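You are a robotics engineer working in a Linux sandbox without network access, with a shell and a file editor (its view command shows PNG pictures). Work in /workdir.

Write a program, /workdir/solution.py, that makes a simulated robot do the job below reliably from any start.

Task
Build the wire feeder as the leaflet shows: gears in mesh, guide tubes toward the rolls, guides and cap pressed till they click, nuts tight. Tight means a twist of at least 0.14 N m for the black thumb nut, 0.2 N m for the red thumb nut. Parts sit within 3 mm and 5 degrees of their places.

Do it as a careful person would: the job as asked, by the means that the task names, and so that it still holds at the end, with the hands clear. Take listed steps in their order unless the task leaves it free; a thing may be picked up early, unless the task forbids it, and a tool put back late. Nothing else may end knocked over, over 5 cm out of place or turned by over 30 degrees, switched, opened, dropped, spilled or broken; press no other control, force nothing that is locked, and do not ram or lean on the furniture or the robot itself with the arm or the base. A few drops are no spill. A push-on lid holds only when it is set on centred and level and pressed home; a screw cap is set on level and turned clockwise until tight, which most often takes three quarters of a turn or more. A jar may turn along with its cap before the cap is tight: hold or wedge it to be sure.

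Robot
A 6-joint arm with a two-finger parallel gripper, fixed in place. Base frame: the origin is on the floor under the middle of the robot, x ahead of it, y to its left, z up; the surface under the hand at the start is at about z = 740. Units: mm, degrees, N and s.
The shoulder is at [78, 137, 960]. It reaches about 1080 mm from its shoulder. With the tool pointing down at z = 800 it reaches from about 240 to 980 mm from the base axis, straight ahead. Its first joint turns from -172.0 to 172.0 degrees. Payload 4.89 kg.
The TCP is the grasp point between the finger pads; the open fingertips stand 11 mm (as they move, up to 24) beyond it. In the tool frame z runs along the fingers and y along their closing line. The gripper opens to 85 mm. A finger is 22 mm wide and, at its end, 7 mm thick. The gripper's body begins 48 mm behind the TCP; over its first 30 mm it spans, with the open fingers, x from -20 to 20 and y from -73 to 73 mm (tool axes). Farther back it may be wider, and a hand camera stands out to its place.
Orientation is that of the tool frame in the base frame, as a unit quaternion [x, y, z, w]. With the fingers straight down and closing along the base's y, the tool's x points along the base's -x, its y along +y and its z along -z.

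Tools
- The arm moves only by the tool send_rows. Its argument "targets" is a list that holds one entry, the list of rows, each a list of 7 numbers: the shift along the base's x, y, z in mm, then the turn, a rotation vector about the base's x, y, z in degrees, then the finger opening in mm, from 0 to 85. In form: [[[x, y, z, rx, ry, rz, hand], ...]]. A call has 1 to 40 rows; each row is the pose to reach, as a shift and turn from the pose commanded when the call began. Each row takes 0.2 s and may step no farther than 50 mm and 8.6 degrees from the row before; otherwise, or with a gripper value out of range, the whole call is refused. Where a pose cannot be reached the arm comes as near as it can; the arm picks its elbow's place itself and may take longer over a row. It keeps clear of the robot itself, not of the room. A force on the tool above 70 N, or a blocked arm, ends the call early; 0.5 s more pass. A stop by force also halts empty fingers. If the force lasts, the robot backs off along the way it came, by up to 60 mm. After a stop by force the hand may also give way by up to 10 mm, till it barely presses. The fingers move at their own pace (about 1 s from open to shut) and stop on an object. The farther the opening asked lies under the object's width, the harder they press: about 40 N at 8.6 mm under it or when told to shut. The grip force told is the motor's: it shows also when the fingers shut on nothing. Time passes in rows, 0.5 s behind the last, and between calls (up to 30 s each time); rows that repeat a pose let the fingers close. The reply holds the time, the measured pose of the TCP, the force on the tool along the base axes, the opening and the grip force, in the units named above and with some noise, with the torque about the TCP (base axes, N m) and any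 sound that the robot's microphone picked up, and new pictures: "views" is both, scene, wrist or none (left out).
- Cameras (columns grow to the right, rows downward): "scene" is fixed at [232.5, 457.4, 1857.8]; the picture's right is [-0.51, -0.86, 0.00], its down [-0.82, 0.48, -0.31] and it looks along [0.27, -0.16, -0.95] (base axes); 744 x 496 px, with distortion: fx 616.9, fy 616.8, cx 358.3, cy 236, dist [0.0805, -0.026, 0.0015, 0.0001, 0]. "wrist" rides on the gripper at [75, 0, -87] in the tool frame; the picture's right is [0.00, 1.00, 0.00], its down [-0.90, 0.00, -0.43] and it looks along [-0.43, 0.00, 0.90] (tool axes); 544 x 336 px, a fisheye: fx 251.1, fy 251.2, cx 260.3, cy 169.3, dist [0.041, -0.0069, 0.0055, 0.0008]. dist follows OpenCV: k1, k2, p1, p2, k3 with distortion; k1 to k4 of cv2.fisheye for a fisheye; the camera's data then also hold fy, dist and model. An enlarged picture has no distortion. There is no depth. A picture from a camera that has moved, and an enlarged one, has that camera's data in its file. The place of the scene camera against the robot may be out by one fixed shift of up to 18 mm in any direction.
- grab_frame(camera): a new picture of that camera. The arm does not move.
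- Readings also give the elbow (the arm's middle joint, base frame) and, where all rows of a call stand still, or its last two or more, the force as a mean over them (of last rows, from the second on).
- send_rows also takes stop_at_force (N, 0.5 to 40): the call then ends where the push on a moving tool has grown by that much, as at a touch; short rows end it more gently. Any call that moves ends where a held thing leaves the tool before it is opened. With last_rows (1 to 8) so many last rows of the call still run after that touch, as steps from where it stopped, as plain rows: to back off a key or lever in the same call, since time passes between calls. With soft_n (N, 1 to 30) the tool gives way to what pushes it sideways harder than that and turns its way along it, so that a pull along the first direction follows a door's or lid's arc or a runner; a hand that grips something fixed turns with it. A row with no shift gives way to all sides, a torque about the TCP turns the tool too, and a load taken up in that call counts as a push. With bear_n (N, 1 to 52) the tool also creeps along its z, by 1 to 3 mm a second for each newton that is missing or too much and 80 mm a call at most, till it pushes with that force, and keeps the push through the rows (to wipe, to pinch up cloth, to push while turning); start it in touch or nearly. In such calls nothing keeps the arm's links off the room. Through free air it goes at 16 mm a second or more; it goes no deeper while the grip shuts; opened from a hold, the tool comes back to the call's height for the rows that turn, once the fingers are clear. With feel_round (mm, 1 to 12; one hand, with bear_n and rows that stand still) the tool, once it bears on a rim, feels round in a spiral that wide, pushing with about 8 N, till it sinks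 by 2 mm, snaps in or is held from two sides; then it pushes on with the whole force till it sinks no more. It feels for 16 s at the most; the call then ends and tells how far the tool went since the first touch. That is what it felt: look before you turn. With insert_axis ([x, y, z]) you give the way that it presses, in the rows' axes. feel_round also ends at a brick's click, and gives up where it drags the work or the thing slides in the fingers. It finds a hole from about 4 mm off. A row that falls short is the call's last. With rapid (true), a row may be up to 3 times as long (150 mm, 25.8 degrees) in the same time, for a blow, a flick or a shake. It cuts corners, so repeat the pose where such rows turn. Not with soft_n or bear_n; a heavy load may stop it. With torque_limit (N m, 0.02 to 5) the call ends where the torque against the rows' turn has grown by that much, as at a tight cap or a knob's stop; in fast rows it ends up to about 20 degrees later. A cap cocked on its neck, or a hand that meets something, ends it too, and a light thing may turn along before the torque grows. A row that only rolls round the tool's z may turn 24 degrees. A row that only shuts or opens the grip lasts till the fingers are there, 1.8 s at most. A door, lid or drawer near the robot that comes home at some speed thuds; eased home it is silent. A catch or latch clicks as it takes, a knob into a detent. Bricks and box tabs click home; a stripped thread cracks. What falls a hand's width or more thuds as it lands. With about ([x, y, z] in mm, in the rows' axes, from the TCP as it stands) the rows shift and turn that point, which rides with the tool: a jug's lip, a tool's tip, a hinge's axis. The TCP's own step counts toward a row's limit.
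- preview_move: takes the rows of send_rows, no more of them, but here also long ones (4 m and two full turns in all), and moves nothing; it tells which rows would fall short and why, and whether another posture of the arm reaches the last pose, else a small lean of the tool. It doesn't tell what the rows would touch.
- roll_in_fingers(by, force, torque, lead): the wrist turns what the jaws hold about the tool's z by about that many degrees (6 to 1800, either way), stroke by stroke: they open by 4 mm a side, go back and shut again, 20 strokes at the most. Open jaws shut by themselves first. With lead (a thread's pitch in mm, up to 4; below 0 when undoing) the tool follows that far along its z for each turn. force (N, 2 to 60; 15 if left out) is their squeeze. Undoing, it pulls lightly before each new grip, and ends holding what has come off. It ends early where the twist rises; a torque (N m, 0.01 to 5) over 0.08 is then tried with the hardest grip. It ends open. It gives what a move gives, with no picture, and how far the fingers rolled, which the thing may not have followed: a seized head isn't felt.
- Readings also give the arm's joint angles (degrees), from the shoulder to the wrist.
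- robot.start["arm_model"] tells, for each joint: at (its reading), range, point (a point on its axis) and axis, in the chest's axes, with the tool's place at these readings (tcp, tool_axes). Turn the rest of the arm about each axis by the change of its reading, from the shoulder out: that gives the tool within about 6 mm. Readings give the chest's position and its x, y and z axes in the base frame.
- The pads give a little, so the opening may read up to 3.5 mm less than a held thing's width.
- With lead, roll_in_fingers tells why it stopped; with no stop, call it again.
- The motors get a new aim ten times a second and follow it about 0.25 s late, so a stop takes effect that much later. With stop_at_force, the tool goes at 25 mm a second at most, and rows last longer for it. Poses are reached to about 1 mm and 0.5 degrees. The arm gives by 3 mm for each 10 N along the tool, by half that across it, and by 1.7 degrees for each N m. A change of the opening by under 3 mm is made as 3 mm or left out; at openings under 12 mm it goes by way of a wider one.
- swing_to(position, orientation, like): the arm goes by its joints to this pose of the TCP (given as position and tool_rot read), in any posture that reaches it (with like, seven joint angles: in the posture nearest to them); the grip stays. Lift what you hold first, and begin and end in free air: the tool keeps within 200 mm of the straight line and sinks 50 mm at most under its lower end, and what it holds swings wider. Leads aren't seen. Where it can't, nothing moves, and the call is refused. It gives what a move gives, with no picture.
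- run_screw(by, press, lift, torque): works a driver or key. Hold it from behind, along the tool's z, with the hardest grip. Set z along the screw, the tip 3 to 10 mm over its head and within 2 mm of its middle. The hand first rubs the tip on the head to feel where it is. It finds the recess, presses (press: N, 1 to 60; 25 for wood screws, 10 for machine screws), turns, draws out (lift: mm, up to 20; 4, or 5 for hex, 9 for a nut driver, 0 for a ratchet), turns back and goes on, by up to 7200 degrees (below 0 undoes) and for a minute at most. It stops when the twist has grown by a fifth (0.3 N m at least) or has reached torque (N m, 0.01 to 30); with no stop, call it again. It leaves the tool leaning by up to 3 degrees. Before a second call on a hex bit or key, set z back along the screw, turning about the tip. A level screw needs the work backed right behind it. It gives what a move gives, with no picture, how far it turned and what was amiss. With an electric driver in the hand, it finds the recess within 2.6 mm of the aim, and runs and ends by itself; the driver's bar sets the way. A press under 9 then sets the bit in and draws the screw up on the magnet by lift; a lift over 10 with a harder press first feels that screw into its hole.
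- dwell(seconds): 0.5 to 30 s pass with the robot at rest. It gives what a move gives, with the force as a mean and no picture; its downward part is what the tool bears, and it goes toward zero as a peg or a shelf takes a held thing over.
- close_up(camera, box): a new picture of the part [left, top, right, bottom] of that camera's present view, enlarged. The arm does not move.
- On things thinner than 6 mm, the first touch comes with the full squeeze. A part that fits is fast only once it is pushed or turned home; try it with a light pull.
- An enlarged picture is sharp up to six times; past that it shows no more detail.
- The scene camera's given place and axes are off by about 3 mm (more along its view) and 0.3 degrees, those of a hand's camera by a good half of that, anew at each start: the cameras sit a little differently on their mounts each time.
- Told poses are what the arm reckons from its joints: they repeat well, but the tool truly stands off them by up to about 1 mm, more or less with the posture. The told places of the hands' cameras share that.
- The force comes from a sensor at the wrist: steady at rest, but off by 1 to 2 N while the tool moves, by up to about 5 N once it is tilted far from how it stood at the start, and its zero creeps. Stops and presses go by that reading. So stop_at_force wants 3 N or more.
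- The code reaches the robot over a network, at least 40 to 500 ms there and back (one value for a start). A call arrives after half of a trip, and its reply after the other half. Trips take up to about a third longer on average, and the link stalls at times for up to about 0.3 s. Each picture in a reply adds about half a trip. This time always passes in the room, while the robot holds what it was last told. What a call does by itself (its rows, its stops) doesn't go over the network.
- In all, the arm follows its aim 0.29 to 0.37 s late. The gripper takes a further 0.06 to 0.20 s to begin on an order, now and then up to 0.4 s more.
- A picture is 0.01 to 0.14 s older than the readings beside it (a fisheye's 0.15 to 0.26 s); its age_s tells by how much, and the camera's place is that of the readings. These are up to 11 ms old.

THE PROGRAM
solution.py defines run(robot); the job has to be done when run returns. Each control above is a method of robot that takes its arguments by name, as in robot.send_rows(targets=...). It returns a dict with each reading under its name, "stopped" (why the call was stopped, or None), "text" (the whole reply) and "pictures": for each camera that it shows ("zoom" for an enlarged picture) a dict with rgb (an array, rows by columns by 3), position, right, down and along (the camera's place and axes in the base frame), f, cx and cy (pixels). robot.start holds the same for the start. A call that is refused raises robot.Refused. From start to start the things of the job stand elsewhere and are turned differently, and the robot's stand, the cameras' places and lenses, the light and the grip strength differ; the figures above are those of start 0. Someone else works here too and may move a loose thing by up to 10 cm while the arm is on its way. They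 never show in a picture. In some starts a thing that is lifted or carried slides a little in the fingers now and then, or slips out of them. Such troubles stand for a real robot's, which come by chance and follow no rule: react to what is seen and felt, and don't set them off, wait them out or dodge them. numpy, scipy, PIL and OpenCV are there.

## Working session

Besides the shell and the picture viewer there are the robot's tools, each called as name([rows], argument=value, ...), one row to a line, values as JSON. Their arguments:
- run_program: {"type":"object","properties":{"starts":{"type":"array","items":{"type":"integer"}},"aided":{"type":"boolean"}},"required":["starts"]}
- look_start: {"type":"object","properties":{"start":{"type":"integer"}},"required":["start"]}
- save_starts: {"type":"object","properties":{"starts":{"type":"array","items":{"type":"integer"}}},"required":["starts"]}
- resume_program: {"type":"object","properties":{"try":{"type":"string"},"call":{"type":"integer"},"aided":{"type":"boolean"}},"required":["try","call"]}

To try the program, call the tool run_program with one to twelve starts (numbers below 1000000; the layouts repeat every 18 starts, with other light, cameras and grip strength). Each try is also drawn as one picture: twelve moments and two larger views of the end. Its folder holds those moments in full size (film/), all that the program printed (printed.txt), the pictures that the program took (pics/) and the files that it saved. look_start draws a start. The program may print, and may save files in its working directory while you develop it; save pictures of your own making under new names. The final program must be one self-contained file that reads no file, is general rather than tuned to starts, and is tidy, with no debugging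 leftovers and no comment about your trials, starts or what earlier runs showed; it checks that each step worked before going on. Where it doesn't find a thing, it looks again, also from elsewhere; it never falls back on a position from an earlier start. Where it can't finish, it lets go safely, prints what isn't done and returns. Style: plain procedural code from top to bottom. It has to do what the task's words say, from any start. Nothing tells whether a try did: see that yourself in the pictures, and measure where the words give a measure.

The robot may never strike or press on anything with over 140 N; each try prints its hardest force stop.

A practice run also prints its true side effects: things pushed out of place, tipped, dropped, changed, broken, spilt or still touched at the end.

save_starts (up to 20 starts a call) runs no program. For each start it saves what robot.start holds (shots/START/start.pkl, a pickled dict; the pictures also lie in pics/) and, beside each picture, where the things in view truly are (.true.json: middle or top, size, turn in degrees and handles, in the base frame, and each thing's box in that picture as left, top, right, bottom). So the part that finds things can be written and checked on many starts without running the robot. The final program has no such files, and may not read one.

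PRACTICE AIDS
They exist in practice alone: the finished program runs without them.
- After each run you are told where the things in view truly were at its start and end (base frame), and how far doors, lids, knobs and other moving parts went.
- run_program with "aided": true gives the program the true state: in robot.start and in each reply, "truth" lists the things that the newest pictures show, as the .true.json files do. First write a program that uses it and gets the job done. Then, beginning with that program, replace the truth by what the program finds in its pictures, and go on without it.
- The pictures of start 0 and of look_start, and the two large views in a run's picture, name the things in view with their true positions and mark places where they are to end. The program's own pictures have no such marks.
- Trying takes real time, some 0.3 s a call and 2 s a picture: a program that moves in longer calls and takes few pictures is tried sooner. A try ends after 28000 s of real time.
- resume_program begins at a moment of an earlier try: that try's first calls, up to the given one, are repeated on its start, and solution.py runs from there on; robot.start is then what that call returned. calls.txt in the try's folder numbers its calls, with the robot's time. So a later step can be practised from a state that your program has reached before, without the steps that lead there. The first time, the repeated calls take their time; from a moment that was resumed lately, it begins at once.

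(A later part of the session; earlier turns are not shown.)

run_program(starts=[9,28,0,6,8,11,12,13,14,16,17,21])

```text
start 9: the program ran to its end; ended at 1088 s after 456 calls; force stops 0; side effects: none; picture: runs/028_start9/film.png
truly, at the start (base frame, mm): black pinion middle [853.0, 343.0, 750.0], turned 143.0 degrees; cream gear middle [643.0, 509.0, 750.0], turned -6.0 degrees; steel feed roll middle [507.0, 152.0, 746.0], turned -118.0 degrees; green pressure arm middle [864.0, -138.0, 753.0], turned -85.0 degrees; cream gear middle [577.0, 416.0, 750.0], turned 168.0 degrees; steel feed roll middle [853.0, 199.0, 746.0], turned -110.0 degrees; green pressure arm middle [913.0, 73.0, 753.0], turned -11.0 degrees; black thumb nut middle [639.0, -6.0, 748.0], turned 149.0 degrees; red thumb nut middle [636.0, 127.0, 748.0], turned -57.0 degrees; black thumb nut middle [689.0, -67.0, 748.0], turned 81.0 degrees; red thumb nut middle [733.0, -150.0, 748.0], turned 151.0 degrees; white inlet guide middle [675.0, 579.0, 749.0], turned -133.0 degrees; blue centre guide middle [771.0, 746.0, 749.0], turned -78.0 degrees; brass outlet guide middle [754.0, 638.0, 749.0], turned -138.0 degrees; yellow shaft cap middle [861.0, 575.0, 747.0], turned -137.0 degrees; wire feeder body middle [725.0, 292.0, 783.0], turned -90.0 degrees
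truly, at the end (base frame, mm): black pinion middle [681.0, 315.0, 810.0], turned -177.0 degrees; cream gear middle [694.0, 285.0, 810.0], turned -44.0 degrees; steel feed roll middle [694.0, 284.0, 814.0], turned -44.0 degrees; green pressure arm middle [750.0, 285.0, 811.0], turned -90.0 degrees; cream gear middle [693.0, 345.0, 810.0], turned 151.0 degrees; steel feed roll middle [693.0, 344.0, 814.0], turned -119.0 degrees; green pressure arm middle [751.0, 344.0, 811.0], turned -89.0 degrees; black thumb nut middle [694.0, 345.0, 829.0], turned 79.0 degrees; red thumb nut middle [758.0, 345.0, 828.0], turned 166.0 degrees; black thumb nut middle [694.0, 285.0, 829.0], turned 58.0 degrees; red thumb nut middle [758.0, 285.0, 828.0], turned 27.0 degrees; white inlet guide middle [712.0, 382.0, 812.0], turned -91.0 degrees; blue centre guide middle [712.0, 315.0, 812.0], turned 90.0 degrees; brass outlet guide middle [712.0, 248.0, 812.0], turned -90.0 degrees; yellow shaft cap middle [681.0, 315.0, 827.0], turned -152.0 degrees; wire feeder body middle [725.0, 292.0, 783.0], turned -90.0 degrees
fitted 15 dropped set()

start 28: the program ran to its end; ended at 1036 s after 427 calls; force stops 0; side effects: none; picture: runs/028_start28/film.png
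truly, at the start (base frame, mm): black pinion middle [835.0, 133.0, 750.0], turned -65.0 degrees; cream gear middle [722.0, 496.0, 750.0], turned 139.0 degrees; steel feed roll middle [544.0, -165.0, 746.0], turned -167.0 degrees; green pressure arm middle [723.0, -105.0, 753.0], turned -76.0 degrees; cream gear middle [608.0, 569.0, 750.0], turned 144.0 degrees; steel feed roll middle [617.0, -83.0, 746.0], turned 116.0 degrees; green pressure arm middle [630.0, -260.0, 753.0], turned -66.0 degrees; black thumb nut middle [666.0, -18.0, 748.0], turned -74.0 degrees; red thumb nut middle [809.0, -313.0, 748.0], turned 99.0 degrees; black thumb nut middle [560.0, -2.0, 748.0], turned -120.0 degrees; red thumb nut middle [917.0, -54.0, 748.0], turned -102.0 degrees; white inlet guide middle [853.0, 603.0, 749.0], turned -29.0 degrees; blue centre guide middle [584.0, 415.0, 749.0], turned 158.0 degrees; brass outlet guide middle [685.0, 348.0, 749.0], turned -48.0 degrees; yellow shaft cap middle [756.0, 372.0, 747.0], turned 39.0 degrees
truly, at the end (base frame, mm): black pinion middle [680.0, 165.0, 810.0], turned -1.0 degrees; cream gear middle [693.0, 195.0, 810.0], turned 132.0 degrees; steel feed roll middle [693.0, 135.0, 814.0], turned -151.0 degrees; green pressure arm middle [749.0, 194.0, 811.0], turned -90.0 degrees; cream gear middle [693.0, 135.0, 810.0], turned 119.0 degrees; steel feed roll middle [693.0, 195.0, 814.0], turned 132.0 degrees; green pressure arm middle [750.0, 135.0, 811.0], turned -90.0 degrees; black thumb nut middle [693.0, 195.0, 829.0], turned -145.0 degrees; red thumb nut middle [758.0, 135.0, 828.0], turned -23.0 degrees; black thumb nut middle [693.0, 135.0, 829.0], turned 169.0 degrees; red thumb nut middle [758.0, 195.0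, 828.0], turned 97.0 degrees; white inlet guide middle [712.0, 232.0, 812.0], turned -91.0 degrees; blue centre guide middle [712.0, 165.0, 812.0], turned 90.0 degrees; brass outlet guide middle [712.0, 98.0, 812.0], turned -91.0 degrees; yellow shaft cap middle [680.0, 165.0, 827.0], turned 25.0 degrees; wire feeder body middle [724.0, 142.0, 783.0], turned -90.0 degrees
fitted 15 dropped set()

start 0: the program ran to its end; ended at 1127 s after 488 calls; force stops 0; side effects: none; picture: runs/028_start0/film.png
truly, at the start (base frame, mm): black pinion middle [804.0, 604.0, 750.0], turned 52.0 degrees; cream gear middle [620.0, 616.0, 750.0], turned -106.0 degrees; steel feed roll middle [608.0, -204.0, 746.0], turned -121.0 degrees; green pressure arm middle [421.0, 332.0, 753.0], turned 131.0 degrees; cream gear middle [738.0, 672.0, 750.0], turned 175.0 degrees; steel feed roll middle [709.0, 233.0, 746.0], turned 50.0 degrees; green pressure arm middle [461.0, -26.0, 753.0], turned -45.0 degrees; black thumb nut middle [615.0, 40.0, 748.0], turned 142.0 degrees; red thumb nut middle [536.0, 123.0, 748.0], turned 148.0 degrees; black thumb nut middle [541.0, -76.0, 748.0], turned 150.0 degrees; red thumb nut middle [420.0, 86.0, 748.0], turned 170.0 degrees; white inlet guide middle [433.0, 441.0, 749.0], turned 125.0 degrees; blue centre guide middle [459.0, 692.0, 749.0], turned -159.0 degrees; brass outlet guide middle [596.0, 489.0, 749.0], turned 119.0 degrees; yellow shaft cap middle [521.0, 460.0, 747.0], turned -13.0 degrees; wire feeder body middle [575.0, 292.0, 783.0], turned -90.0 degrees
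truly, at the end (base frame, mm): black pinion middle [531.0, 314.0, 810.0], turned 90.0 degrees; cream gear middle [543.0, 345.0, 810.0], turned -117.0 degrees; steel feed roll middle [543.0, 285.0, 814.0], turned -44.0 degrees; green pressure arm middle [600.0, 344.0, 811.0], turned -89.0 degrees; cream gear middle [543.0, 285.0, 810.0], turned 136.0 degrees; steel feed roll middle [543.0, 344.0, 814.0], turned 153.0 degrees; green pressure arm middle [600.0, 284.0, 811.0], turned -89.0 degrees; black thumb nut middle [543.0, 345.0, 829.0], turned 73.0 degrees; red thumb nut middle [608.0, 345.0, 828.0], turned -43.0 degrees; black thumb nut middle [543.0, 285.0, 829.0], turned 142.0 degrees; red thumb nut middle [608.0, 285.0, 828.0], turned 33.0 degrees; white inlet guide middle [562.0, 382.0, 812.0], turned -91.0 degrees; blue centre guide middle [562.0, 315.0, 812.0], turned 91.0 degrees; brass outlet guide middle [562.0, 248.0, 812.0], turned -90.0 degrees; yellow shaft cap middle [531.0, 315.0, 827.0], turned -28.0 degrees; wire feeder body middle [574.0, 292.0, 783.0], turned -90.0 degrees
fitted 15 dropped set()

start 6: the program ran to its end; ended at 1111 s after 460 calls; force stops 0; side effects: none; picture: runs/028_start6/film.png
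truly, at the start (base frame, mm): black pinion middle [776.0, 529.0, 750.0], turned -48.0 degrees; cream gear middle [749.0, 605.0, 750.0], turned -28.0 degrees; steel feed roll middle [907.0, 213.0, 746.0], turned 41.0 degrees; green pressure arm middle [513.0, 220.0, 753.0], turned 93.0 degrees; cream gear middle [563.0, 487.0, 750.0], turned 79.0 degrees; steel feed roll middle [830.0, 126.0, 746.0], turned 155.0 degrees; green pressure arm middle [723.0, 81.0, 753.0], turned 150.0 degrees; black thumb nut middle [658.0, 140.0, 748.0], turned 7.0 degrees; red thumb nut middle [667.0, -119.0, 748.0], turned -75.0 degrees; black thumb nut middle [954.0, -31.0, 748.0], turned -130.0 degrees; red thumb nut middle [708.0, -39.0, 748.0], turned -37.0 degrees; white inlet guide middle [648.0, 313.0, 749.0], turned -107.0 degrees; blue centre guide middle [692.0, 473.0, 749.0], turned -158.0 degrees; brass outlet guide middle [689.0, 708.0, 749.0], turned 117.0 degrees; yellow shaft cap middle [583.0, 381.0, 747.0], turned 48.0 degrees
truly, at the end (base frame, mm): black pinion middle [731.0, 314.0, 810.0], turned -90.0 degrees; cream gear middle [743.0, 285.0, 810.0], turned -62.0 degrees; steel feed roll middle [744.0, 284.0, 814.0], turned 118.0 degrees; green pressure arm middle [800.0, 284.0, 811.0], turned -88.0 degrees; cream gear middle [743.0, 344.0, 810.0], turned 63.0 degrees; steel feed roll middle [743.0, 344.0, 814.0], turned 153.0 degrees; green pressure arm middle [800.0, 344.0, 811.0], turned -89.0 degrees; black thumb nut middle [743.0, 345.0, 829.0], turned -80.0 degrees; red thumb nut middle [808.0, 285.0, 828.0], turned 160.0 degrees; black thumb nut middle [743.0, 285.0, 829.0], turned -153.0 degrees; red thumb nut middle [808.0, 345.0, 828.0],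 turned -160.0 degrees; white inlet guide middle [762.0, 382.0, 812.0], turned -91.0 degrees; blue centre guide middle [762.0, 315.0, 812.0], turned 90.0 degrees; brass outlet guide middle [762.0, 248.0, 812.0], turned -90.0 degrees; yellow shaft cap middle [730.0, 315.0, 827.0], turned 32.0 degrees; wire feeder body middle [774.0, 292.0, 783.0], turned -90.0 degrees
fitted 15 dropped set()

start 8: the program ran to its end; ended at 501 s after 240 calls; force stops 0; side effects: none; picture: runs/028_start8/film.png
truly, at the start (base frame, mm): black pinion middle [462.0, 291.0, 750.0], turned -43.0 degrees; cream gear middle [719.0, 631.0, 750.0], turned 40.0 degrees; steel feed roll middle [755.0, 225.0, 746.0], turned 175.0 degrees; green pressure arm middle [436.0, 181.0, 753.0], turned 53.0 degrees; cream gear middle [549.0, 438.0, 750.0], turned -85.0 degrees; steel feed roll middle [439.0, -142.0, 746.0], turned 119.0 degrees; green pressure arm middle [744.0, 98.0, 753.0], turned 166.0 degrees; black thumb nut middle [628.0, -259.0, 748.0], turned 145.0 degrees; red thumb nut middle [529.0, -218.0, 748.0], turned -70.0 degrees; black thumb nut middle [812.0, -72.0, 748.0], turned 134.0 degrees; red thumb nut middle [573.0, -47.0, 748.0], turned 28.0 degrees; white inlet guide middle [684.0, 450.0, 749.0], turned 147.0 degrees; blue centre guide middle [623.0, 418.0, 749.0], turned 180.0 degrees; brass outlet guide middle [430.0, 638.0, 749.0], turned 176.0 degrees; yellow shaft cap middle [416.0, 430.0, 747.0], turned -96.0 degrees
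truly, at the end (base frame, mm): black pinion middle [581.0, 265.0, 810.0], turned 0.0 degrees; cream gear middle [593.0, 235.0, 810.0], turned 28.0 degrees; steel feed roll middle [755.0, 225.0, 746.0], turned 175.0 degrees; green pressure arm middle [436.0, 181.0, 753.0], turned 53.0 degrees; cream gear middle [593.0, 295.0, 810.0], turned -118.0 degrees; steel feed roll middle [439.0, -142.0, 746.0], turned 119.0 degrees; green pressure arm middle [744.0, 98.0, 753.0], turned 166.0 degrees; black thumb nut middle [628.0, -259.0, 748.0], turned 145.0 degrees; red thumb nut middle [529.0, -218.0, 748.0], turned -70.0 degrees; black thumb nut middle [812.0, -72.0, 748.0], turned 134.0 degrees; red thumb nut middle [573.0, -47.0, 748.0], turned 28.0 degrees; white inlet guide middle [612.0, 332.0, 812.0], turned -90.0 degrees; blue centre guide middle [612.0, 265.0, 812.0], turned 90.0 degrees; brass outlet guide middle [435.0, 671.0, 749.0], turned -150.0 degrees; yellow shaft cap middle [580.0, 265.0, 827.0], turned -115.0 degrees
fitted 6 dropped {'outlet guide'}

start 11: the program ran to its end; ended at 1063 s after 452 calls; force stops 0; side effects: none; picture: runs/028_start11/film.png
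truly, at the start (base frame, mm): black pinion middle [497.0, 139.0, 750.0], turned 148.0 degrees; cream gear middle [508.0, 550.0, 750.0], turned 9.0 degrees; steel feed roll middle [557.0, -77.0, 746.0], turned 48.0 degrees; green pressure arm middle [726.0, 34.0, 753.0], turned 7.0 degrees; cream gear middle [448.0, 227.0, 750.0], turned -108.0 degrees; steel feed roll middle [632.0, -275.0, 746.0], turned 90.0 degrees; green pressure arm middle [668.0, -137.0, 753.0], turned -13.0 degrees; black thumb nut middle [649.0, 89.0, 748.0], turned -3.0 degrees; red thumb nut middle [488.0, -136.0, 748.0], turned -81.0 degrees; black thumb nut middle [842.0, 64.0, 748.0], turned -91.0 degrees; red thumb nut middle [476.0, -79.0, 748.0], turned -108.0 degrees; white inlet guide middle [698.0, 616.0, 749.0], turned 45.0 degrees; blue centre guide middle [643.0, 440.0, 749.0], turned 161.0 degrees; brass outlet guide middle [532.0, 757.0, 749.0], turned -21.0 degrees; yellow shaft cap middle [672.0, 678.0, 747.0], turned -111.0 degrees; wire feeder body middle [625.0, 242.0, 783.0], turned -90.0 degrees
truly, at the end (base frame, mm): black pinion middle [581.0, 264.0, 810.0], turned 180.0 degrees; cream gear middle [593.0, 235.0, 810.0], turned -44.0 degrees; steel feed roll middle [593.0, 294.0, 814.0], turned 152.0 degrees; green pressure arm middle [650.0, 294.0, 811.0], turned -88.0 degrees; cream gear middle [593.0, 295.0, 810.0], turned -118.0 degrees; steel feed roll middle [593.0, 234.0, 814.0], turned 136.0 degrees; green pressure arm middle [650.0, 235.0, 811.0], turned -90.0 degrees; black thumb nut middle [593.0, 295.0, 829.0], turned -106.0 degrees; red thumb nut middle [658.0, 235.0, 828.0], turned 165.0 degrees; black thumb nut middle [593.0, 235.0, 829.0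], turned -131.0 degrees; red thumb nut middle [658.0, 295.0, 828.0], turned 144.0 degrees; white inlet guide middle [612.0, 332.0, 812.0], turned -91.0 degrees; blue centre guide middle [612.0, 265.0, 812.0], turned 90.0 degrees; brass outlet guide middle [612.0, 198.0, 812.0], turned -90.0 degrees; yellow shaft cap middle [580.0, 265.0, 827.0], turned -126.0 degrees; wire feeder body middle [624.0, 242.0, 783.0], turned -90.0 degrees
fitted 15 dropped set()

start 12: the program ran to its end; ended at 1141 s after 482 calls; force stops 0; side effects: none; picture: runs/028_start12/film.png
truly, at the start (base frame, mm): black pinion middle [874.0, 524.0, 750.0], turned 161.0 degrees; cream gear middle [519.0, 171.0, 750.0], turned -44.0 degrees; steel feed roll middle [607.0, -144.0, 746.0], turned 41.0 degrees; green pressure arm middle [738.0, -69.0, 753.0], turned 72.0 degrees; cream gear middle [744.0, 347.0, 750.0], turned 131.0 degrees; steel feed roll middle [828.0, -49.0, 746.0], turned -113.0 degrees; green pressure arm middle [724.0, -158.0, 753.0], turned 61.0 degrees; black thumb nut middle [832.0, -181.0, 748.0], turned 138.0 degrees; red thumb nut middle [705.0, -228.0, 748.0], turned 122.0 degrees; black thumb nut middle [852.0, 71.0, 748.0], turned 57.0 degrees; red thumb nut middle [620.0, -228.0, 748.0], turned 1.0 degrees; white inlet guide middle [669.0, 354.0, 749.0], turned 145.0 degrees; blue centre guide middle [694.0, 479.0, 749.0], turned -143.0 degrees; brass outlet guide middle [839.0, 349.0, 749.0], turned -151.0 degrees; yellow shaft cap middle [750.0, 603.0, 747.0], turned -133.0 degrees; wire feeder body middle [725.0, 142.0, 783.0], turned -90.0 degrees
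truly, at the end (base frame, mm): black pinion middle [680.0, 165.0, 810.0], turned -178.0 degrees; cream gear middle [693.0, 195.0, 810.0], turned -47.0 degrees; steel feed roll middle [693.0, 135.0, 814.0], turned 29.0 degrees; green pressure arm middle [750.0, 135.0, 811.0], turned -90.0 degrees; cream gear middle [693.0, 135.0, 810.0], turned 119.0 degrees; steel feed roll middle [693.0, 195.0, 814.0], turned -47.0 degrees; green pressure arm middle [750.0, 195.0, 811.0], turned -91.0 degrees; black thumb nut middle [693.0, 195.0, 829.0], turned 69.0 degrees; red thumb nut middle [758.0, 195.0, 828.0], turned 5.0 degrees; black thumb nut middle [693.0, 135.0, 829.0], turned -58.0 degrees; red thumb nut middle [758.0, 135.0, 828.0], turned -119.0 degrees; white inlet guide middle [712.0, 232.0, 812.0], turned -91.0 degrees; blue centre guide middle [712.0, 165.0, 812.0], turned 90.0 degrees; brass outlet guide middle [712.0, 98.0, 812.0], turned -90.0 degrees; yellow shaft cap middle [681.0, 165.0, 827.0], turned -163.0 degrees; wire feeder body middle [724.0, 142.0, 783.0], turned -90.0 degrees
fitted 15 dropped set()

start 13: the program ran to its end; ended at 1139 s after 439 calls; force stops 0; side effects: none; picture: runs/028_start13/film.png
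truly, at the start (base frame, mm): black pinion middle [801.0, 217.0, 750.0], turned -119.0 degrees; cream gear middle [585.0, 648.0, 750.0], turned -147.0 degrees; steel feed roll middle [863.0, -105.0, 746.0], turned 131.0 degrees; green pressure arm middle [659.0, 39.0, 753.0], turned -113.0 degrees; cream gear middle [667.0, 656.0, 750.0], turned -90.0 degrees; steel feed roll middle [546.0, -47.0, 746.0], turned 132.0 degrees; green pressure arm middle [567.0, -139.0, 753.0], turned -117.0 degrees; black thumb nut middle [615.0, -233.0, 748.0], turned 124.0 degrees; red thumb nut middle [532.0, 14.0, 748.0], turned -159.0 degrees; black thumb nut middle [863.0, 34.0, 748.0], turned -5.0 degrees; red thumb nut middle [564.0, 70.0, 748.0], turned -77.0 degrees; white inlet guide middle [721.0, 478.0, 749.0], turned 58.0 degrees; blue centre guide middle [632.0, 526.0, 749.0], turned 49.0 degrees; brass outlet guide middle [512.0, 458.0, 749.0], turned 89.0 degrees; yellow shaft cap middle [785.0, 646.0, 747.0], turned 77.0 degrees; wire feeder body middle [675.0, 242.0, 783.0], turned -90.0 degrees
truly, at the end (base frame, mm): black pinion middle [630.0, 265.0, 810.0], turned -90.0 degrees; cream gear middle [643.0, 295.0, 810.0], turned -137.0 degrees; steel feed roll middle [643.0, 234.0, 814.0], turned 136.0 degrees; green pressure arm middle [700.0, 294.0, 811.0], turned -89.0 degrees; cream gear middle [643.0, 235.0, 810.0], turned -134.0 degrees; steel feed roll middle [643.0, 295.0, 814.0], turned -136.0 degrees; green pressure arm middle [700.0, 235.0, 811.0], turned -90.0 degrees; black thumb nut middle [643.0, 235.0, 829.0], turned 81.0 degrees; red thumb nut middle [708.0, 295.0, 828.0], turned 78.0 degrees; black thumb nut middle [643.0, 295.0, 829.0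], turned -75.0 degrees; red thumb nut middle [708.0, 235.0, 828.0], turned 138.0 degrees; white inlet guide middle [662.0, 332.0, 812.0], turned -91.0 degrees; blue centre guide middle [662.0, 265.0, 812.0], turned 91.0 degrees; brass outlet guide middle [662.0, 198.0, 812.0], turned -90.0 degrees; yellow shaft cap middle [630.0, 265.0, 827.0], turned 77.0 degrees; wire feeder body middle [674.0, 242.0, 783.0], turned -90.0 degrees
fitted 15 dropped set()

start 14: the program ran to its end; ended at 1190 s after 493 calls; force stops 0; side effects: none; picture: runs/028_start14/film.png
truly, at the start (base frame, mm): black pinion middle [516.0, 570.0, 750.0], turned 160.0 degrees; cream gear middle [361.0, 432.0, 750.0], turned -31.0 degrees; steel feed roll middle [395.0, 46.0, 746.0], turned 5.0 degrees; green pressure arm middle [560.0, -70.0, 753.0], turned 170.0 degrees; cream gear middle [769.0, 623.0, 750.0], turned 89.0 degrees; steel feed roll middle [483.0, 214.0, 746.0], turned 157.0 degrees; green pressure arm middle [829.0, -45.0, 753.0], turned 75.0 degrees; black thumb nut middle [539.0, 73.0, 748.0], turned -65.0 degrees; red thumb nut middle [591.0, 40.0, 748.0], turned -127.0 degrees; black thumb nut middle [547.0, -233.0, 748.0], turned -93.0 degrees; red thumb nut middle [503.0, -159.0, 748.0], turned 44.0 degrees; white inlet guide middle [606.0, 453.0, 749.0], turned 32.0 degrees; blue centre guide middle [746.0, 355.0, 749.0], turned -177.0 degrees; brass outlet guide middle [658.0, 524.0, 749.0], turned 78.0 degrees; yellow shaft cap middle [455.0, 606.0, 747.0], turned -32.0 degrees; wire feeder body middle [625.0, 242.0, 783.0], turned -90.0 degrees
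truly, at the end (base frame, mm): black pinion middle [581.0, 265.0, 810.0], turned -177.0 degrees; cream gear middle [593.0, 295.0, 810.0], turned -46.0 degrees; steel feed roll middle [593.0, 234.0, 814.0], turned 46.0 degrees; green pressure arm middle [650.0, 295.0, 811.0], turned -90.0 degrees; cream gear middle [593.0, 235.0, 810.0], turned 46.0 degrees; steel feed roll middle [593.0, 294.0, 814.0], turned -136.0 degrees; green pressure arm middle [650.0, 235.0, 811.0], turned -91.0 degrees; black thumb nut middle [593.0, 295.0, 829.0], turned -138.0 degrees; red thumb nut middle [658.0, 295.0, 828.0], turned 107.0 degrees; black thumb nut middle [593.0, 235.0, 829.0], turned -90.0 degrees; red thumb nut middle [658.0, 235.0, 828.0], turned -79.0 degrees; white inlet guide middle [612.0, 332.0, 812.0], turned -92.0 degrees; blue centre guide middle [612.0, 265.0, 812.0], turned 91.0 degrees; brass outlet guide middle [612.0, 198.0, 812.0], turned -90.0 degrees; yellow shaft cap middle [581.0, 265.0, 827.0], turned -62.0 degrees; wire feeder body middle [625.0, 242.0, 783.0], turned -90.0 degrees
fitted 15 dropped set()

start 16: the program ran to its end; ended at 602 s after 268 calls; force stops 0; side effects: none; picture: runs/028_start16/film.png
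truly, at the start (base frame, mm): black pinion middle [497.0, 417.0, 750.0], turned 15.0 degrees; cream gear middle [604.0, 704.0, 750.0], turned 61.0 degrees; steel feed roll middle [736.0, -279.0, 746.0], turned -81.0 degrees; green pressure arm middle [610.0, 8.0, 753.0], turned -132.0 degrees; cream gear middle [488.0, 177.0, 750.0], turned 88.0 degrees; steel feed roll middle [454.0, -224.0, 746.0], turned 72.0 degrees; green pressure arm middle [489.0, 79.0, 753.0], turned -114.0 degrees; black thumb nut middle [537.0, -103.0, 748.0], turned -159.0 degrees; red thumb nut middle [697.0, -214.0, 748.0], turned -158.0 degrees; black thumb nut middle [654.0, -97.0, 748.0], turned -25.0 degrees; red thumb nut middle [705.0, -128.0, 748.0], turned 93.0 degrees; white inlet guide middle [820.0, 455.0, 749.0], turned -60.0 degrees; blue centre guide middle [690.0, 501.0, 749.0], turned -38.0 degrees; brass outlet guide middle [614.0, 542.0, 749.0], turned -165.0 degrees; yellow shaft cap middle [439.0, 294.0, 747.0], turned -12.0 degrees; wire feeder body middle [625.0, 192.0, 783.0], turned -90.0 degrees
truly, at the end (base frame, mm): black pinion middle [581.0, 215.0, 810.0], turned 4.0 degrees; cream gear middle [593.0, 185.0, 810.0], turned 28.0 degrees; steel feed roll middle [736.0, -279.0, 746.0], turned -81.0 degrees; green pressure arm middle [610.0, 8.0, 753.0], turned -132.0 degrees; cream gear middle [593.0, 245.0, 810.0], turned 133.0 degrees; steel feed roll middle [454.0, -224.0, 746.0], turned 72.0 degrees; green pressure arm middle [489.0, 79.0, 753.0], turned -114.0 degrees; black thumb nut middle [537.0, -103.0, 748.0], turned -159.0 degrees; red thumb nut middle [697.0, -214.0, 748.0], turned -158.0 degrees; black thumb nut middle [654.0, -97.0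, 748.0], turned -25.0 degrees; red thumb nut middle [705.0, -128.0, 748.0], turned 93.0 degrees; white inlet guide middle [820.0, 455.0, 749.0], turned -60.0 degrees; blue centre guide middle [690.0, 501.0, 749.0], turned -38.0 degrees; brass outlet guide middle [614.0, 542.0, 749.0], turned -165.0 degrees; yellow shaft cap middle [445.0, 296.0, 747.0], turned -34.0 degrees; wire feeder body middle [625.0, 192.0, 783.0], turned -90.0 degrees
fitted 3 dropped {'cap'}

start 17: the program ran to its end; ended at 1409 s after 525 calls; force stops 0; side effects: none; picture: runs/028_start17/film.png
truly, at the start (base frame, mm): black pinion middle [588.0, 507.0, 750.0], turned -58.0 degrees; cream gear middle [688.0, 351.0, 750.0], turned -61.0 degrees; steel feed roll middle [439.0, 51.0, 746.0], turned 17.0 degrees; green pressure arm middle [768.0, -88.0, 753.0], turned -108.0 degrees; cream gear middle [430.0, 135.0, 750.0], turned -84.0 degrees; steel feed roll middle [546.0, -112.0, 746.0], turned -23.0 degrees; green pressure arm middle [513.0, -299.0, 753.0], turned -1.0 degrees; black thumb nut middle [497.0, -190.0, 748.0], turned -143.0 degrees; red thumb nut middle [622.0, -35.0, 748.0], turned -108.0 degrees; black thumb nut middle [618.0, -182.0, 748.0], turned -163.0 degrees; red thumb nut middle [351.0, -278.0, 748.0], turned 13.0 degrees; white inlet guide middle [692.0, 544.0, 749.0], turned -57.0 degrees; blue centre guide middle [508.0, 321.0, 749.0], turned -46.0 degrees; brass outlet guide middle [657.0, 654.0, 749.0], turned -137.0 degrees; yellow shaft cap middle [629.0, 340.0, 747.0], turned -149.0 degrees; wire feeder body middle [575.0, 142.0, 783.0], turned -90.0 degrees
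truly, at the end (base frame, mm): black pinion middle [531.0, 165.0, 810.0], turned -88.0 degrees; cream gear middle [543.0, 135.0, 810.0], turned -134.0 degrees; steel feed roll middle [544.0, 195.0, 814.0], turned 44.0 degrees; green pressure arm middle [601.0, 195.0, 811.0], turned -91.0 degrees; cream gear middle [544.0, 195.0, 810.0], turned -46.0 degrees; steel feed roll middle [543.0, 135.0, 814.0], turned 46.0 degrees; green pressure arm middle [600.0, 135.0, 811.0], turned -91.0 degrees; black thumb nut middle [543.0, 135.0, 829.0], turned 163.0 degrees; red thumb nut middle [608.0, 195.0, 828.0], turned 145.0 degrees; black thumb nut middle [544.0, 195.0, 829.0], turned 52.0 degrees; red thumb nut middle [608.0, 135.0, 828.0], turned -87.0 degrees; white inlet guide middle [562.0, 232.0, 812.0], turned -91.0 degrees; blue centre guide middle [562.0, 165.0, 812.0], turned -91.0 degrees; brass outlet guide middle [562.0, 98.0, 812.0], turned -90.0 degrees; yellow shaft cap middle [531.0, 165.0, 827.0], turned -164.0 degrees; wire feeder body middle [575.0, 142.0, 783.0], turned -90.0 degrees
fitted 15 dropped {'inlet guide'}

start 21: the program ran to its end; ended at 368 s after 144 calls; force stops 0; side effects: none; picture: runs/028_start21/film.png
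truly, at the start (base frame, mm): black pinion middle [917.0, 149.0, 750.0], turned 148.0 degrees; cream gear middle [768.0, 10.0, 750.0], turned 37.0 degrees; steel feed roll middle [802.0, -654.0, 746.0], turned 13.0 degrees; green pressure arm middle [738.0, -399.0, 753.0], turned 31.0 degrees; cream gear middle [800.0, 130.0, 750.0], turned -81.0 degrees; steel feed roll middle [887.0, -383.0, 746.0], turned -10.0 degrees; green pressure arm middle [527.0, -315.0, 753.0], turned -173.0 degrees; black thumb nut middle [602.0, -326.0, 748.0], turned -24.0 degrees; red thumb nut middle [685.0, -512.0, 748.0], turned -69.0 degrees; black thumb nut middle [557.0, -610.0, 748.0], turned -23.0 degrees; red thumb nut middle [627.0, -428.0, 748.0], turned 157.0 degrees; white inlet guide middle [803.0, 212.0, 749.0], turned -173.0 degrees; blue centre guide middle [620.0, 224.0, 749.0], turned 171.0 degrees; brass outlet guide middle [691.0, 133.0, 749.0], turned 164.0 degrees; yellow shaft cap middle [778.0, 341.0, 747.0], turned -8.0 degrees
truly, at the end (base frame, mm): black pinion middle [680.0, -185.0, 810.0], turned 90.0 degrees; cream gear middle [693.0, -155.0, 810.0], turned 44.0 degrees; steel feed roll middle [802.0, -654.0, 746.0], turned 13.0 degrees; green pressure arm middle [738.0, -399.0, 753.0], turned 31.0 degrees; cream gear middle [693.0, -215.0, 810.0], turned -134.0 degrees; steel feed roll middle [887.0, -383.0, 746.0], turned -10.0 degrees; green pressure arm middle [527.0, -315.0, 753.0], turned -173.0 degrees; black thumb nut middle [602.0, -326.0, 748.0], turned -24.0 degrees; red thumb nut middle [685.0, -512.0, 748.0], turned -69.0 degrees; black thumb nut middle [557.0, -610.0, 748.0], turned -23.0 degrees; red thumb nut middle [627.0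, -428.0, 748.0], turned 157.0 degrees; white inlet guide middle [803.0, 212.0, 749.0], turned -173.0 degrees; blue centre guide middle [620.0, 224.0, 749.0], turned 171.0 degrees; brass outlet guide middle [691.0, 133.0, 749.0], turned 164.0 degrees; yellow shaft cap middle [680.0, -185.0, 827.0], turned -53.0 degrees
fitted 4 dropped set()
```

```bash
cd /workdir; for s in 8 16 21; do echo == $s; tail -n 42 runs/028_start$s/trace.txt | cut -c1-170; done
```

```text
== 8
#220 t443  plan_moving  -> (<width=12 risk=0.00>,P(426.4 665.3 738.7|0.0 0.0 20.0)) 
   #221 send_rows {} [-434.3 -225.1 5.8] F [-0.1, -0.5, 1.0] M [0.15, 0.02, 0.04] gap 21.1 | the wrist leant on something, up to 116 N / hardest press of base, trunk or a
    TRAVEL FAILED 1 calls; from P(404.9 698.8 867.5|-156.9 88.3 0.0) to P(398.2 712.7 794.1|128.5 -74.6 53.2) at P(400.7 699.5 803.2|132.1 -76.8 48.3) reach 14 roll -45 s
#221 t449  pick  -> False 
#223 t451   inspect (<kind=outlet guide pose=P(436.1 646.2 747.5|-87.8 -23.3 23.3) share=0.84 close=False>) -> None 
#223 t451  locate (outlet guide) -> <kind=outlet guide pose=P(436.2 646.3 747.5|-87.8 -23.3 23.3) share=0.88 close=True> 
#223 t451  plan_moving  -> (<width=12 risk=0.00>,P(426.4 665.3 738.7|0.0 0.0 20.0)) 
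   #224 send_rows {} [-434.2 -225.6 6.1] F [-0.1, -0.4, 0.3] M [0.09, 0.03, 0.03] gap 21.1 | the wrist leant on something, up to 232 N / hardest press of base, trunk or a
    TRAVEL FAILED 1 calls; from P(405.1 698.1 867.5|-156.8 88.3 0.0) to P(398.2 712.8 794.1|128.5 -74.6 53.2) at P(400.2 699.4 803.5|132.2 -76.4 48.3) reach 14 roll -45 s
#224 t458  pick  -> False 
#226 t460   inspect (<kind=outlet guide pose=P(436.2 646.3 747.5|-87.8 -23.3 23.3) share=0.88 close=False>) -> None 
#226 t460  locate (outlet guide) -> <kind=outlet guide pose=P(436.3 646.3 747.5|-87.8 -23.2 23.2) share=0.87 close=True> 
#226 t460  plan_moving  -> (<width=12 risk=0.00>,P(426.4 665.3 738.7|0.0 0.0 20.0)) 
   #227 send_rows {} [-434.8 -225.0 6.4] F [0.1, -0.5, 1.5] M [0.19, 0.07, 0.03] gap 21.1 | the wrist leant on something, up to 64 N / hardest press of base, trunk or arm
    TRAVEL FAILED 1 calls; from P(405.1 698.1 867.5|-156.8 88.3 0.0) to P(398.4 712.9 794.1|128.4 -74.7 53.2) at P(400.8 700.0 803.8|131.9 -77.3 48.2) reach 14 roll -45 s
#227 t466  pick  -> False 
#229 t468   inspect (<kind=outlet guide pose=P(436.3 646.3 747.5|-87.8 -23.2 23.2) share=0.87 close=False>) -> None 
#229 t468  locate (outlet guide) -> <kind=outlet guide pose=P(436.3 646.3 747.5|-87.8 -23.3 23.3) share=0.89 close=True> 
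#229 t468  plan_moving  -> (<width=12 risk=0.00>,P(426.4 665.3 738.7|0.0 0.0 20.0)) 
   #230 send_rows {} [-434.9 -225.1 5.5] F [0.0, -0.6, 0.4] M [0.12, 0.02, 0.04] gap 21.1 | the wrist leant on something, up to 62 N / hardest press of base, trunk or arm
    TRAVEL FAILED 1 calls; from P(405.2 698.4 867.4|-156.8 88.3 0.0) to P(398.3 712.8 794.1|128.5 -74.6 53.2) at P(400.7 700.1 802.9|132.1 -76.9 48.3) reach 14 roll -45 s
#230 t474  pick  -> False 
#232 t477   inspect (<kind=outlet guide pose=P(436.3 646.3 747.5|-87.8 -23.3 23.3) share=0.89 close=False>) -> None 
#232 t477  locate (outlet guide) -> <kind=outlet guide pose=P(436.2 646.6 747.5|-87.8 -23.3 23.3) share=0.84 close=True> 
#232 t477  plan_moving  -> (<width=12 risk=0.00>,P(426.4 665.3 738.7|0.0 0.0 20.0)) 
   #233 send_rows {} [-434.5 -225.5 6.6] F [0.1, -0.6, 0.5] M [0.13, 0.03, 0.02] gap 21.1 | the wrist leant on something, up to 199 N / hardest press of base, trunk or ar
    TRAVEL FAILED 1 calls; from P(405.2 698.3 867.5|-156.8 88.3 0.0) to P(398.2 713.1 794.1|128.5 -74.6 53.2) at P(400.3 699.7 804.0|132.5 -76.5 47.9) reach 14 roll -45 s
#233 t483  pick  -> False 
#235 t485   inspect (<kind=outlet guide pose=P(436.2 646.6 747.5|-87.8 -23.3 23.3) share=0.84 close=False>) -> None 
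#235 t485  locate (outlet guide) -> <kind=outlet guide pose=P(436.2 646.5 747.5|-87.8 -23.3 23.3) share=0.89 close=True> 
#235 t485  plan_moving  -> (<width=12 risk=0.00>,P(426.4 665.3 738.7|0.0 0.0 20.0)) 
   #236 send_rows {} [-434.4 -225.1 5.8] F [-0.1, -0.7, 0.4] M [0.13, 0.03, 0.03] gap 21.1 | the wrist leant on something, up to 41 N / hardest press of base, trunk or ar
    TRAVEL FAILED 1 calls; from P(405.1 698.7 867.7|-156.9 88.3 0.0) to P(398.2 713.1 794.1|128.5 -74.6 53.2) at P(400.7 699.6 803.2|132.3 -76.6 48.3) reach 14 roll -45 s
#236 t491  pick  -> False 
#238 t493   inspect (<kind=outlet guide pose=P(436.2 646.5 747.5|-87.8 -23.3 23.3) share=0.89 close=False>) -> None 
#238 t493  locate (outlet guide) -> <kind=outlet guide pose=P(436.3 646.5 747.5|-87.8 -23.3 23.3) share=0.89 close=True> 
#238 t493  plan_moving  -> (<width=12 risk=0.00>,P(426.4 665.3 738.7|0.0 0.0 20.0)) 
   #239 send_rows {} [-434.9 -224.8 5.8] F [0.3, -0.3, 0.8] M [0.12, 0.07, -0.02] gap 21.1 | the wrist leant on something, up to 202 N / hardest press of base, trunk or a
    TRAVEL FAILED 1 calls; from P(405.2 698.7 867.6|-156.9 88.3 0.0) to P(398.3 713.0 794.1|128.5 -74.6 53.2) at P(401.0 700.1 803.2|132.2 -77.0 48.2) reach 14 roll -45 s
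#239 t499  pick  -> False 
#239 t499 assemble  -> False cpu46
Not fitted: outlet guide, roll, roll, black nut, black nut, arm, arm, red nut, red nut
== 16
    grip change [-0.0 -1.0 -0.3] [0.0 -0.0 -0.0] shares 1.00 1.00 1.00 gap 17.9 N 42.1 
   #194 send_rows {'stop_at_force': 4.0} [-97.2 -184.0 -31.1] F [-2.1, -1.7, 2.5] M [0.28, -0.38, 0.24] gap 17.9 | stopped in row 6: force
#196 t431  set_down  -> True 
#198 t434   inspect (<kind=cap pose=P(443.5 302.4 748.0|19.2 109.1 -104.1) share=1.00 close=False>) -> None 
#198 t434  locate (cap) -> <kind=cap pose=P(447.5 287.6 748.0|-76.5 64.3 76.5) share=0.81 close=True> 
#198 t434  plan_moving  -> (<width=18 risk=10.29>,P(444.8 295.0 739.0|0.0 0.0 100.0)) 
   #202 send_rows {'stop_at_force': 6} [-96.9 -181.6 -33.1] F [-2.2, -1.4, 2.3] M [0.17, -0.33, 0.2] gap 27.7 | stopped in row 9: force
#203 t447  pick  -> False 
#205 t450   inspect (<kind=cap pose=P(447.5 287.6 748.0|-76.5 64.3 76.5) share=0.81 close=False>) -> None 
#205 t450  locate (cap) -> <kind=cap pose=P(447.4 288.3 748.0|-76.7 64.2 76.7) share=0.84 close=True> 
#205 t450  plan_moving  -> (<width=18 risk=10.29>,P(444.8 295.0 739.0|0.0 0.0 100.0)) 
   #208 send_rows {'stop_at_force': 6} [-97.0 -181.8 -33.2] F [-2.4, -0.9, 1.9] M [0.14, -0.35, 0.21] gap 27.7 | stopped in row 10: force
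#209 t460  pick  -> False 
#211 t462   inspect (<kind=cap pose=P(447.4 288.3 748.0|-76.7 64.2 76.7) share=0.84 close=False>) -> None 
#211 t462  locate (cap) -> <kind=cap pose=P(447.4 288.3 748.0|-76.6 64.3 76.6) share=0.84 close=True> 
#211 t462  plan_moving  -> (<width=18 risk=10.29>,P(444.8 295.0 739.0|0.0 0.0 100.0)) 
#216 t473  pick  -> True 
    grip change [-0.0 -0.2 -0.7] [-0.0 0.0 -0.0] shares 0.86 0.86 0.88 gap 17.9 N 41.6 
   #220 send_rows {'stop_at_force': 4.0} [-63.4 -177.0 -32.7] F [2.5, 0.3, -4.2] M [0.58, 0.38, 0.34] gap 17.9 | stopped in row 6: force
#222 t484  set_down  -> True 
#224 t487   inspect (<kind=cap pose=P(444.8 295.0 739.0|0.0 0.0 100.0) share=1.00 close=False>) -> None 
#224 t487  locate (cap) -> <kind=cap pose=P(445.4 294.6 754.0|0.0 180.0 0.0) share=0.98 close=True> 
#224 t487  plan_moving  -> (<width=18 risk=0.00>,P(443.5 302.4 748.0|19.2 109.1 -104.1)) 
#230 t502  pick  -> True 
    grip change [-0.0 -0.1 0.1] [-0.0 -0.0 0.0] shares 0.92 0.92 1.00 gap 17.9 N 41.5 
   #234 send_rows {'stop_at_force': 4.0} [-97.7 -182.8 -30.4] F [-2.0, -2.3, 2.4] M [0.29, -0.35, 0.2] gap 17.9 | stopped in row 7: force
#236 t513  set_down  -> True 
#238 t516   inspect (<kind=cap pose=P(443.5 302.4 748.0|19.2 109.1 -104.1) share=1.00 close=False>) -> None 
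#242 t531   look_round  -> None cpu12
#244 t537   inspect (<kind=cap pose=P(445.7 302.8 748.0|61.8 73.8 -61.8) share=0.84 close=False>) -> None 
#248 t548   look_round  -> None cpu10
#250 t557   inspect (<kind=cap pose=P(448.8 288.7 748.0|-77.8 63.3 77.8) share=0.78 close=False>) -> None 
#254 t567   look_round  -> None cpu9
#256 t575   inspect (<kind=cap pose=P(448.7 288.7 748.0|-77.6 63.5 77.6) share=0.75 close=False>) -> None 
#256 t575  locate (cap) -> <kind=cap pose=P(448.8 288.4 748.0|-77.0 64.0 77.0) share=0.75 close=True> cpu37
#256 t575  plan_moving  -> (<width=18 risk=10.29>,P(444.8 295.0 739.0|0.0 0.0 100.0)) 
#261 t588  pick  -> True 
    grip change [-0.0 0.5 -1.9] [-0.0 -0.0 0.0] shares 0.85 0.85 0.76 gap 17.6 N 42.4 
   #265 send_rows {'stop_at_force': 4.0} [-65.1 -176.5 -32.9] F [2.0, 0.3, -3.6] M [0.5, 0.29, 0.29] gap 17.6 | stopped in row 6: force
#267 t599  set_down  -> True 
#267 t599 assemble  -> False cpu77
Not fitted: cap, inlet guide, centre guide, outlet guide, roll, roll, black nut, black nut, arm, arm, red nut, red nut
== 21
#123 t312  plan_moving  -> (<width=12 risk=0.00>,P(804.1 215.0 738.9|0.0 0.0 160.0)) 
   #124 send_rows {} [-446.1 87.8 14.5] F [-0.6, 1.3, 2.1] M [-0.01, -0.09, 0.08] gap 21.6 | the wrist leant on something, up to 42 N / hardest press of base, trunk or ar
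    TRAVEL FAILED 1 calls; from P(822.8 250.8 867.4|-110.6 142.0 0.0) to P(807.6 267.7 794.3|106.8 -96.1 44.2) at P(812.2 261.2 812.9|110.2 -108.7 35.9) reach 72 roll -68
#124 t317  pick  -> False 
#126 t320   inspect (<kind=inlet guide pose=P(815.6 191.5 747.7|6.5 -124.2 -124.2) share=0.66 close=False>) -> None 
#126 t320  locate (inlet guide) -> <kind=inlet guide pose=P(815.5 191.5 747.7|6.5 -124.2 -124.2) share=0.68 close=True> 
#126 t320  plan_moving  -> (<width=12 risk=0.00>,P(804.1 215.0 738.9|0.0 0.0 160.0)) 
   #127 send_rows {} [-434.0 90.0 13.7] F [-1.1, 1.2, 1.4] M [-0.07, -0.14, 0.1] gap 21.6 | the wrist leant on something, up to 23 N / hardest press of base, trunk or arm
    TRAVEL FAILED 1 calls; from P(823.0 250.6 867.3|-110.6 142.0 0.0) to P(807.6 267.7 794.3|106.7 -96.2 44.2) at P(814.4 249.1 812.1|110.2 -108.6 36.0) reach 72 roll -68
#127 t325  pick  -> False 
#129 t328   inspect (<kind=inlet guide pose=P(815.5 191.5 747.7|6.5 -124.2 -124.2) share=0.68 close=False>) -> None 
#129 t328  locate (inlet guide) -> <kind=inlet guide pose=P(815.7 191.5 747.7|6.5 -124.2 -124.2) share=0.67 close=True> 
#129 t328  plan_moving  -> (<width=12 risk=0.00>,P(804.1 215.0 738.9|0.0 0.0 160.0)) 
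   #130 send_rows {} [-433.6 87.2 13.9] F [-1.1, 1.6, 1.6] M [-0.09, -0.14, 0.1] gap 21.6 | the wrist leant on something, up to 39 N / hardest press of base, trunk or arm
    TRAVEL FAILED 1 calls; from P(822.6 250.8 867.5|-110.6 142.0 0.0) to P(807.7 267.7 794.3|106.7 -96.2 44.2) at P(811.6 248.7 812.3|110.4 -108.5 36.0) reach 72 roll -68
#130 t333  pick  -> False 
#133 t337   inspect (<kind=inlet guide pose=P(815.7 191.5 747.7|6.5 -124.2 -124.2) share=0.67 close=False>) -> None 
#133 t337  locate (inlet guide) -> <kind=inlet guide pose=P(815.7 191.5 747.7|6.5 -124.2 -124.2) share=0.67 close=True> 
#133 t337  plan_moving  -> (<width=12 risk=0.00>,P(804.1 215.0 738.9|0.0 0.0 160.0)) 
   #134 send_rows {} [-446.0 88.6 14.0] F [-1.2, 1.1, 1.4] M [-0.05, -0.16, 0.12] gap 21.6 | the wrist leant on something, up to 18 N / hardest press of base, trunk or ar
    TRAVEL FAILED 1 calls; from P(822.8 251.1 867.2|-110.6 142.0 0.0) to P(807.8 267.7 794.3|106.7 -96.2 44.2) at P(813.0 261.1 812.4|110.2 -108.6 35.9) reach 72 roll -68
#134 t342  pick  -> False 
#136 t344   inspect (<kind=inlet guide pose=P(815.7 191.5 747.7|6.5 -124.2 -124.2) share=0.67 close=False>) -> None 
#136 t344  locate (inlet guide) -> <kind=inlet guide pose=P(815.6 191.6 747.7|6.7 -124.1 -124.1) share=0.70 close=True> 
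#136 t344  plan_moving  -> (<width=12 risk=0.00>,P(804.1 215.0 738.9|0.0 0.0 160.0)) 
   #137 send_rows {} [-432.8 89.6 15.6] F [-0.9, 1.0, 1.3] M [-0.06, -0.13, 0.09] gap 21.6 | the wrist leant on something, up to 56 N / hardest press of base, trunk or ar
    TRAVEL FAILED 1 calls; from P(823.0 251.2 867.4|-110.6 142.0 0.0) to P(807.3 267.8 794.3|107.0 -96.0 44.3) at P(814.0 247.9 814.0|110.1 -108.2 36.7) reach 73 roll -68
#137 t350  pick  -> False 
#139 t352   inspect (<kind=inlet guide pose=P(815.6 191.6 747.7|6.7 -124.1 -124.1) share=0.70 close=False>) -> None 
#139 t352  locate (inlet guide) -> <kind=inlet guide pose=P(815.8 191.2 747.7|6.4 -124.2 -124.2) share=0.65 close=True> 
#139 t352  plan_moving  -> (<width=12 risk=0.00>,P(804.1 215.0 738.9|0.0 0.0 160.0)) 
   #140 send_rows {} [-446.1 88.1 14.3] F [-0.7, 0.9, 1.5] M [-0.03, -0.1, 0.07] gap 21.6 | the wrist leant on something, up to 81 N / hardest press of base, trunk or arm
    TRAVEL FAILED 1 calls; from P(822.9 251.1 867.6|-110.6 142.0 0.0) to P(807.8 267.4 794.3|106.7 -96.2 44.2) at P(812.5 261.2 812.7|110.4 -108.5 35.9) reach 72 roll -68
#140 t357  pick  -> False 
#142 t359   inspect (<kind=inlet guide pose=P(815.8 191.2 747.7|6.4 -124.2 -124.2) share=0.65 close=False>) -> None 
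#142 t359  locate (inlet guide) -> <kind=inlet guide pose=P(815.4 191.4 747.7|6.6 -124.2 -124.2) share=0.68 close=True> 
#142 t359  plan_moving  -> (<width=12 risk=0.00>,P(804.1 215.0 738.9|0.0 0.0 160.0)) 
   #143 send_rows {} [-428.5 91.9 17.0] F [-0.7, 1.2, 1.6] M [-0.05, -0.1, 0.07] gap 21.6 | the wrist leant on something, up to 55 N / hardest press of base, trunk or arm
    TRAVEL FAILED 1 calls; from P(823.0 251.2 867.4|-110.6 142.0 0.0) to P(807.3 267.6 794.3|106.8 -96.1 44.3) at P(816.3 243.6 815.4|109.4 -108.1 37.7) reach 73 roll -68
#143 t365  pick  -> False 
#143 t365 assemble  -> False cpu27
Not fitted: inlet guide, centre guide, outlet guide, roll, roll, black nut, black nut, arm, arm, red nut, red nut
```

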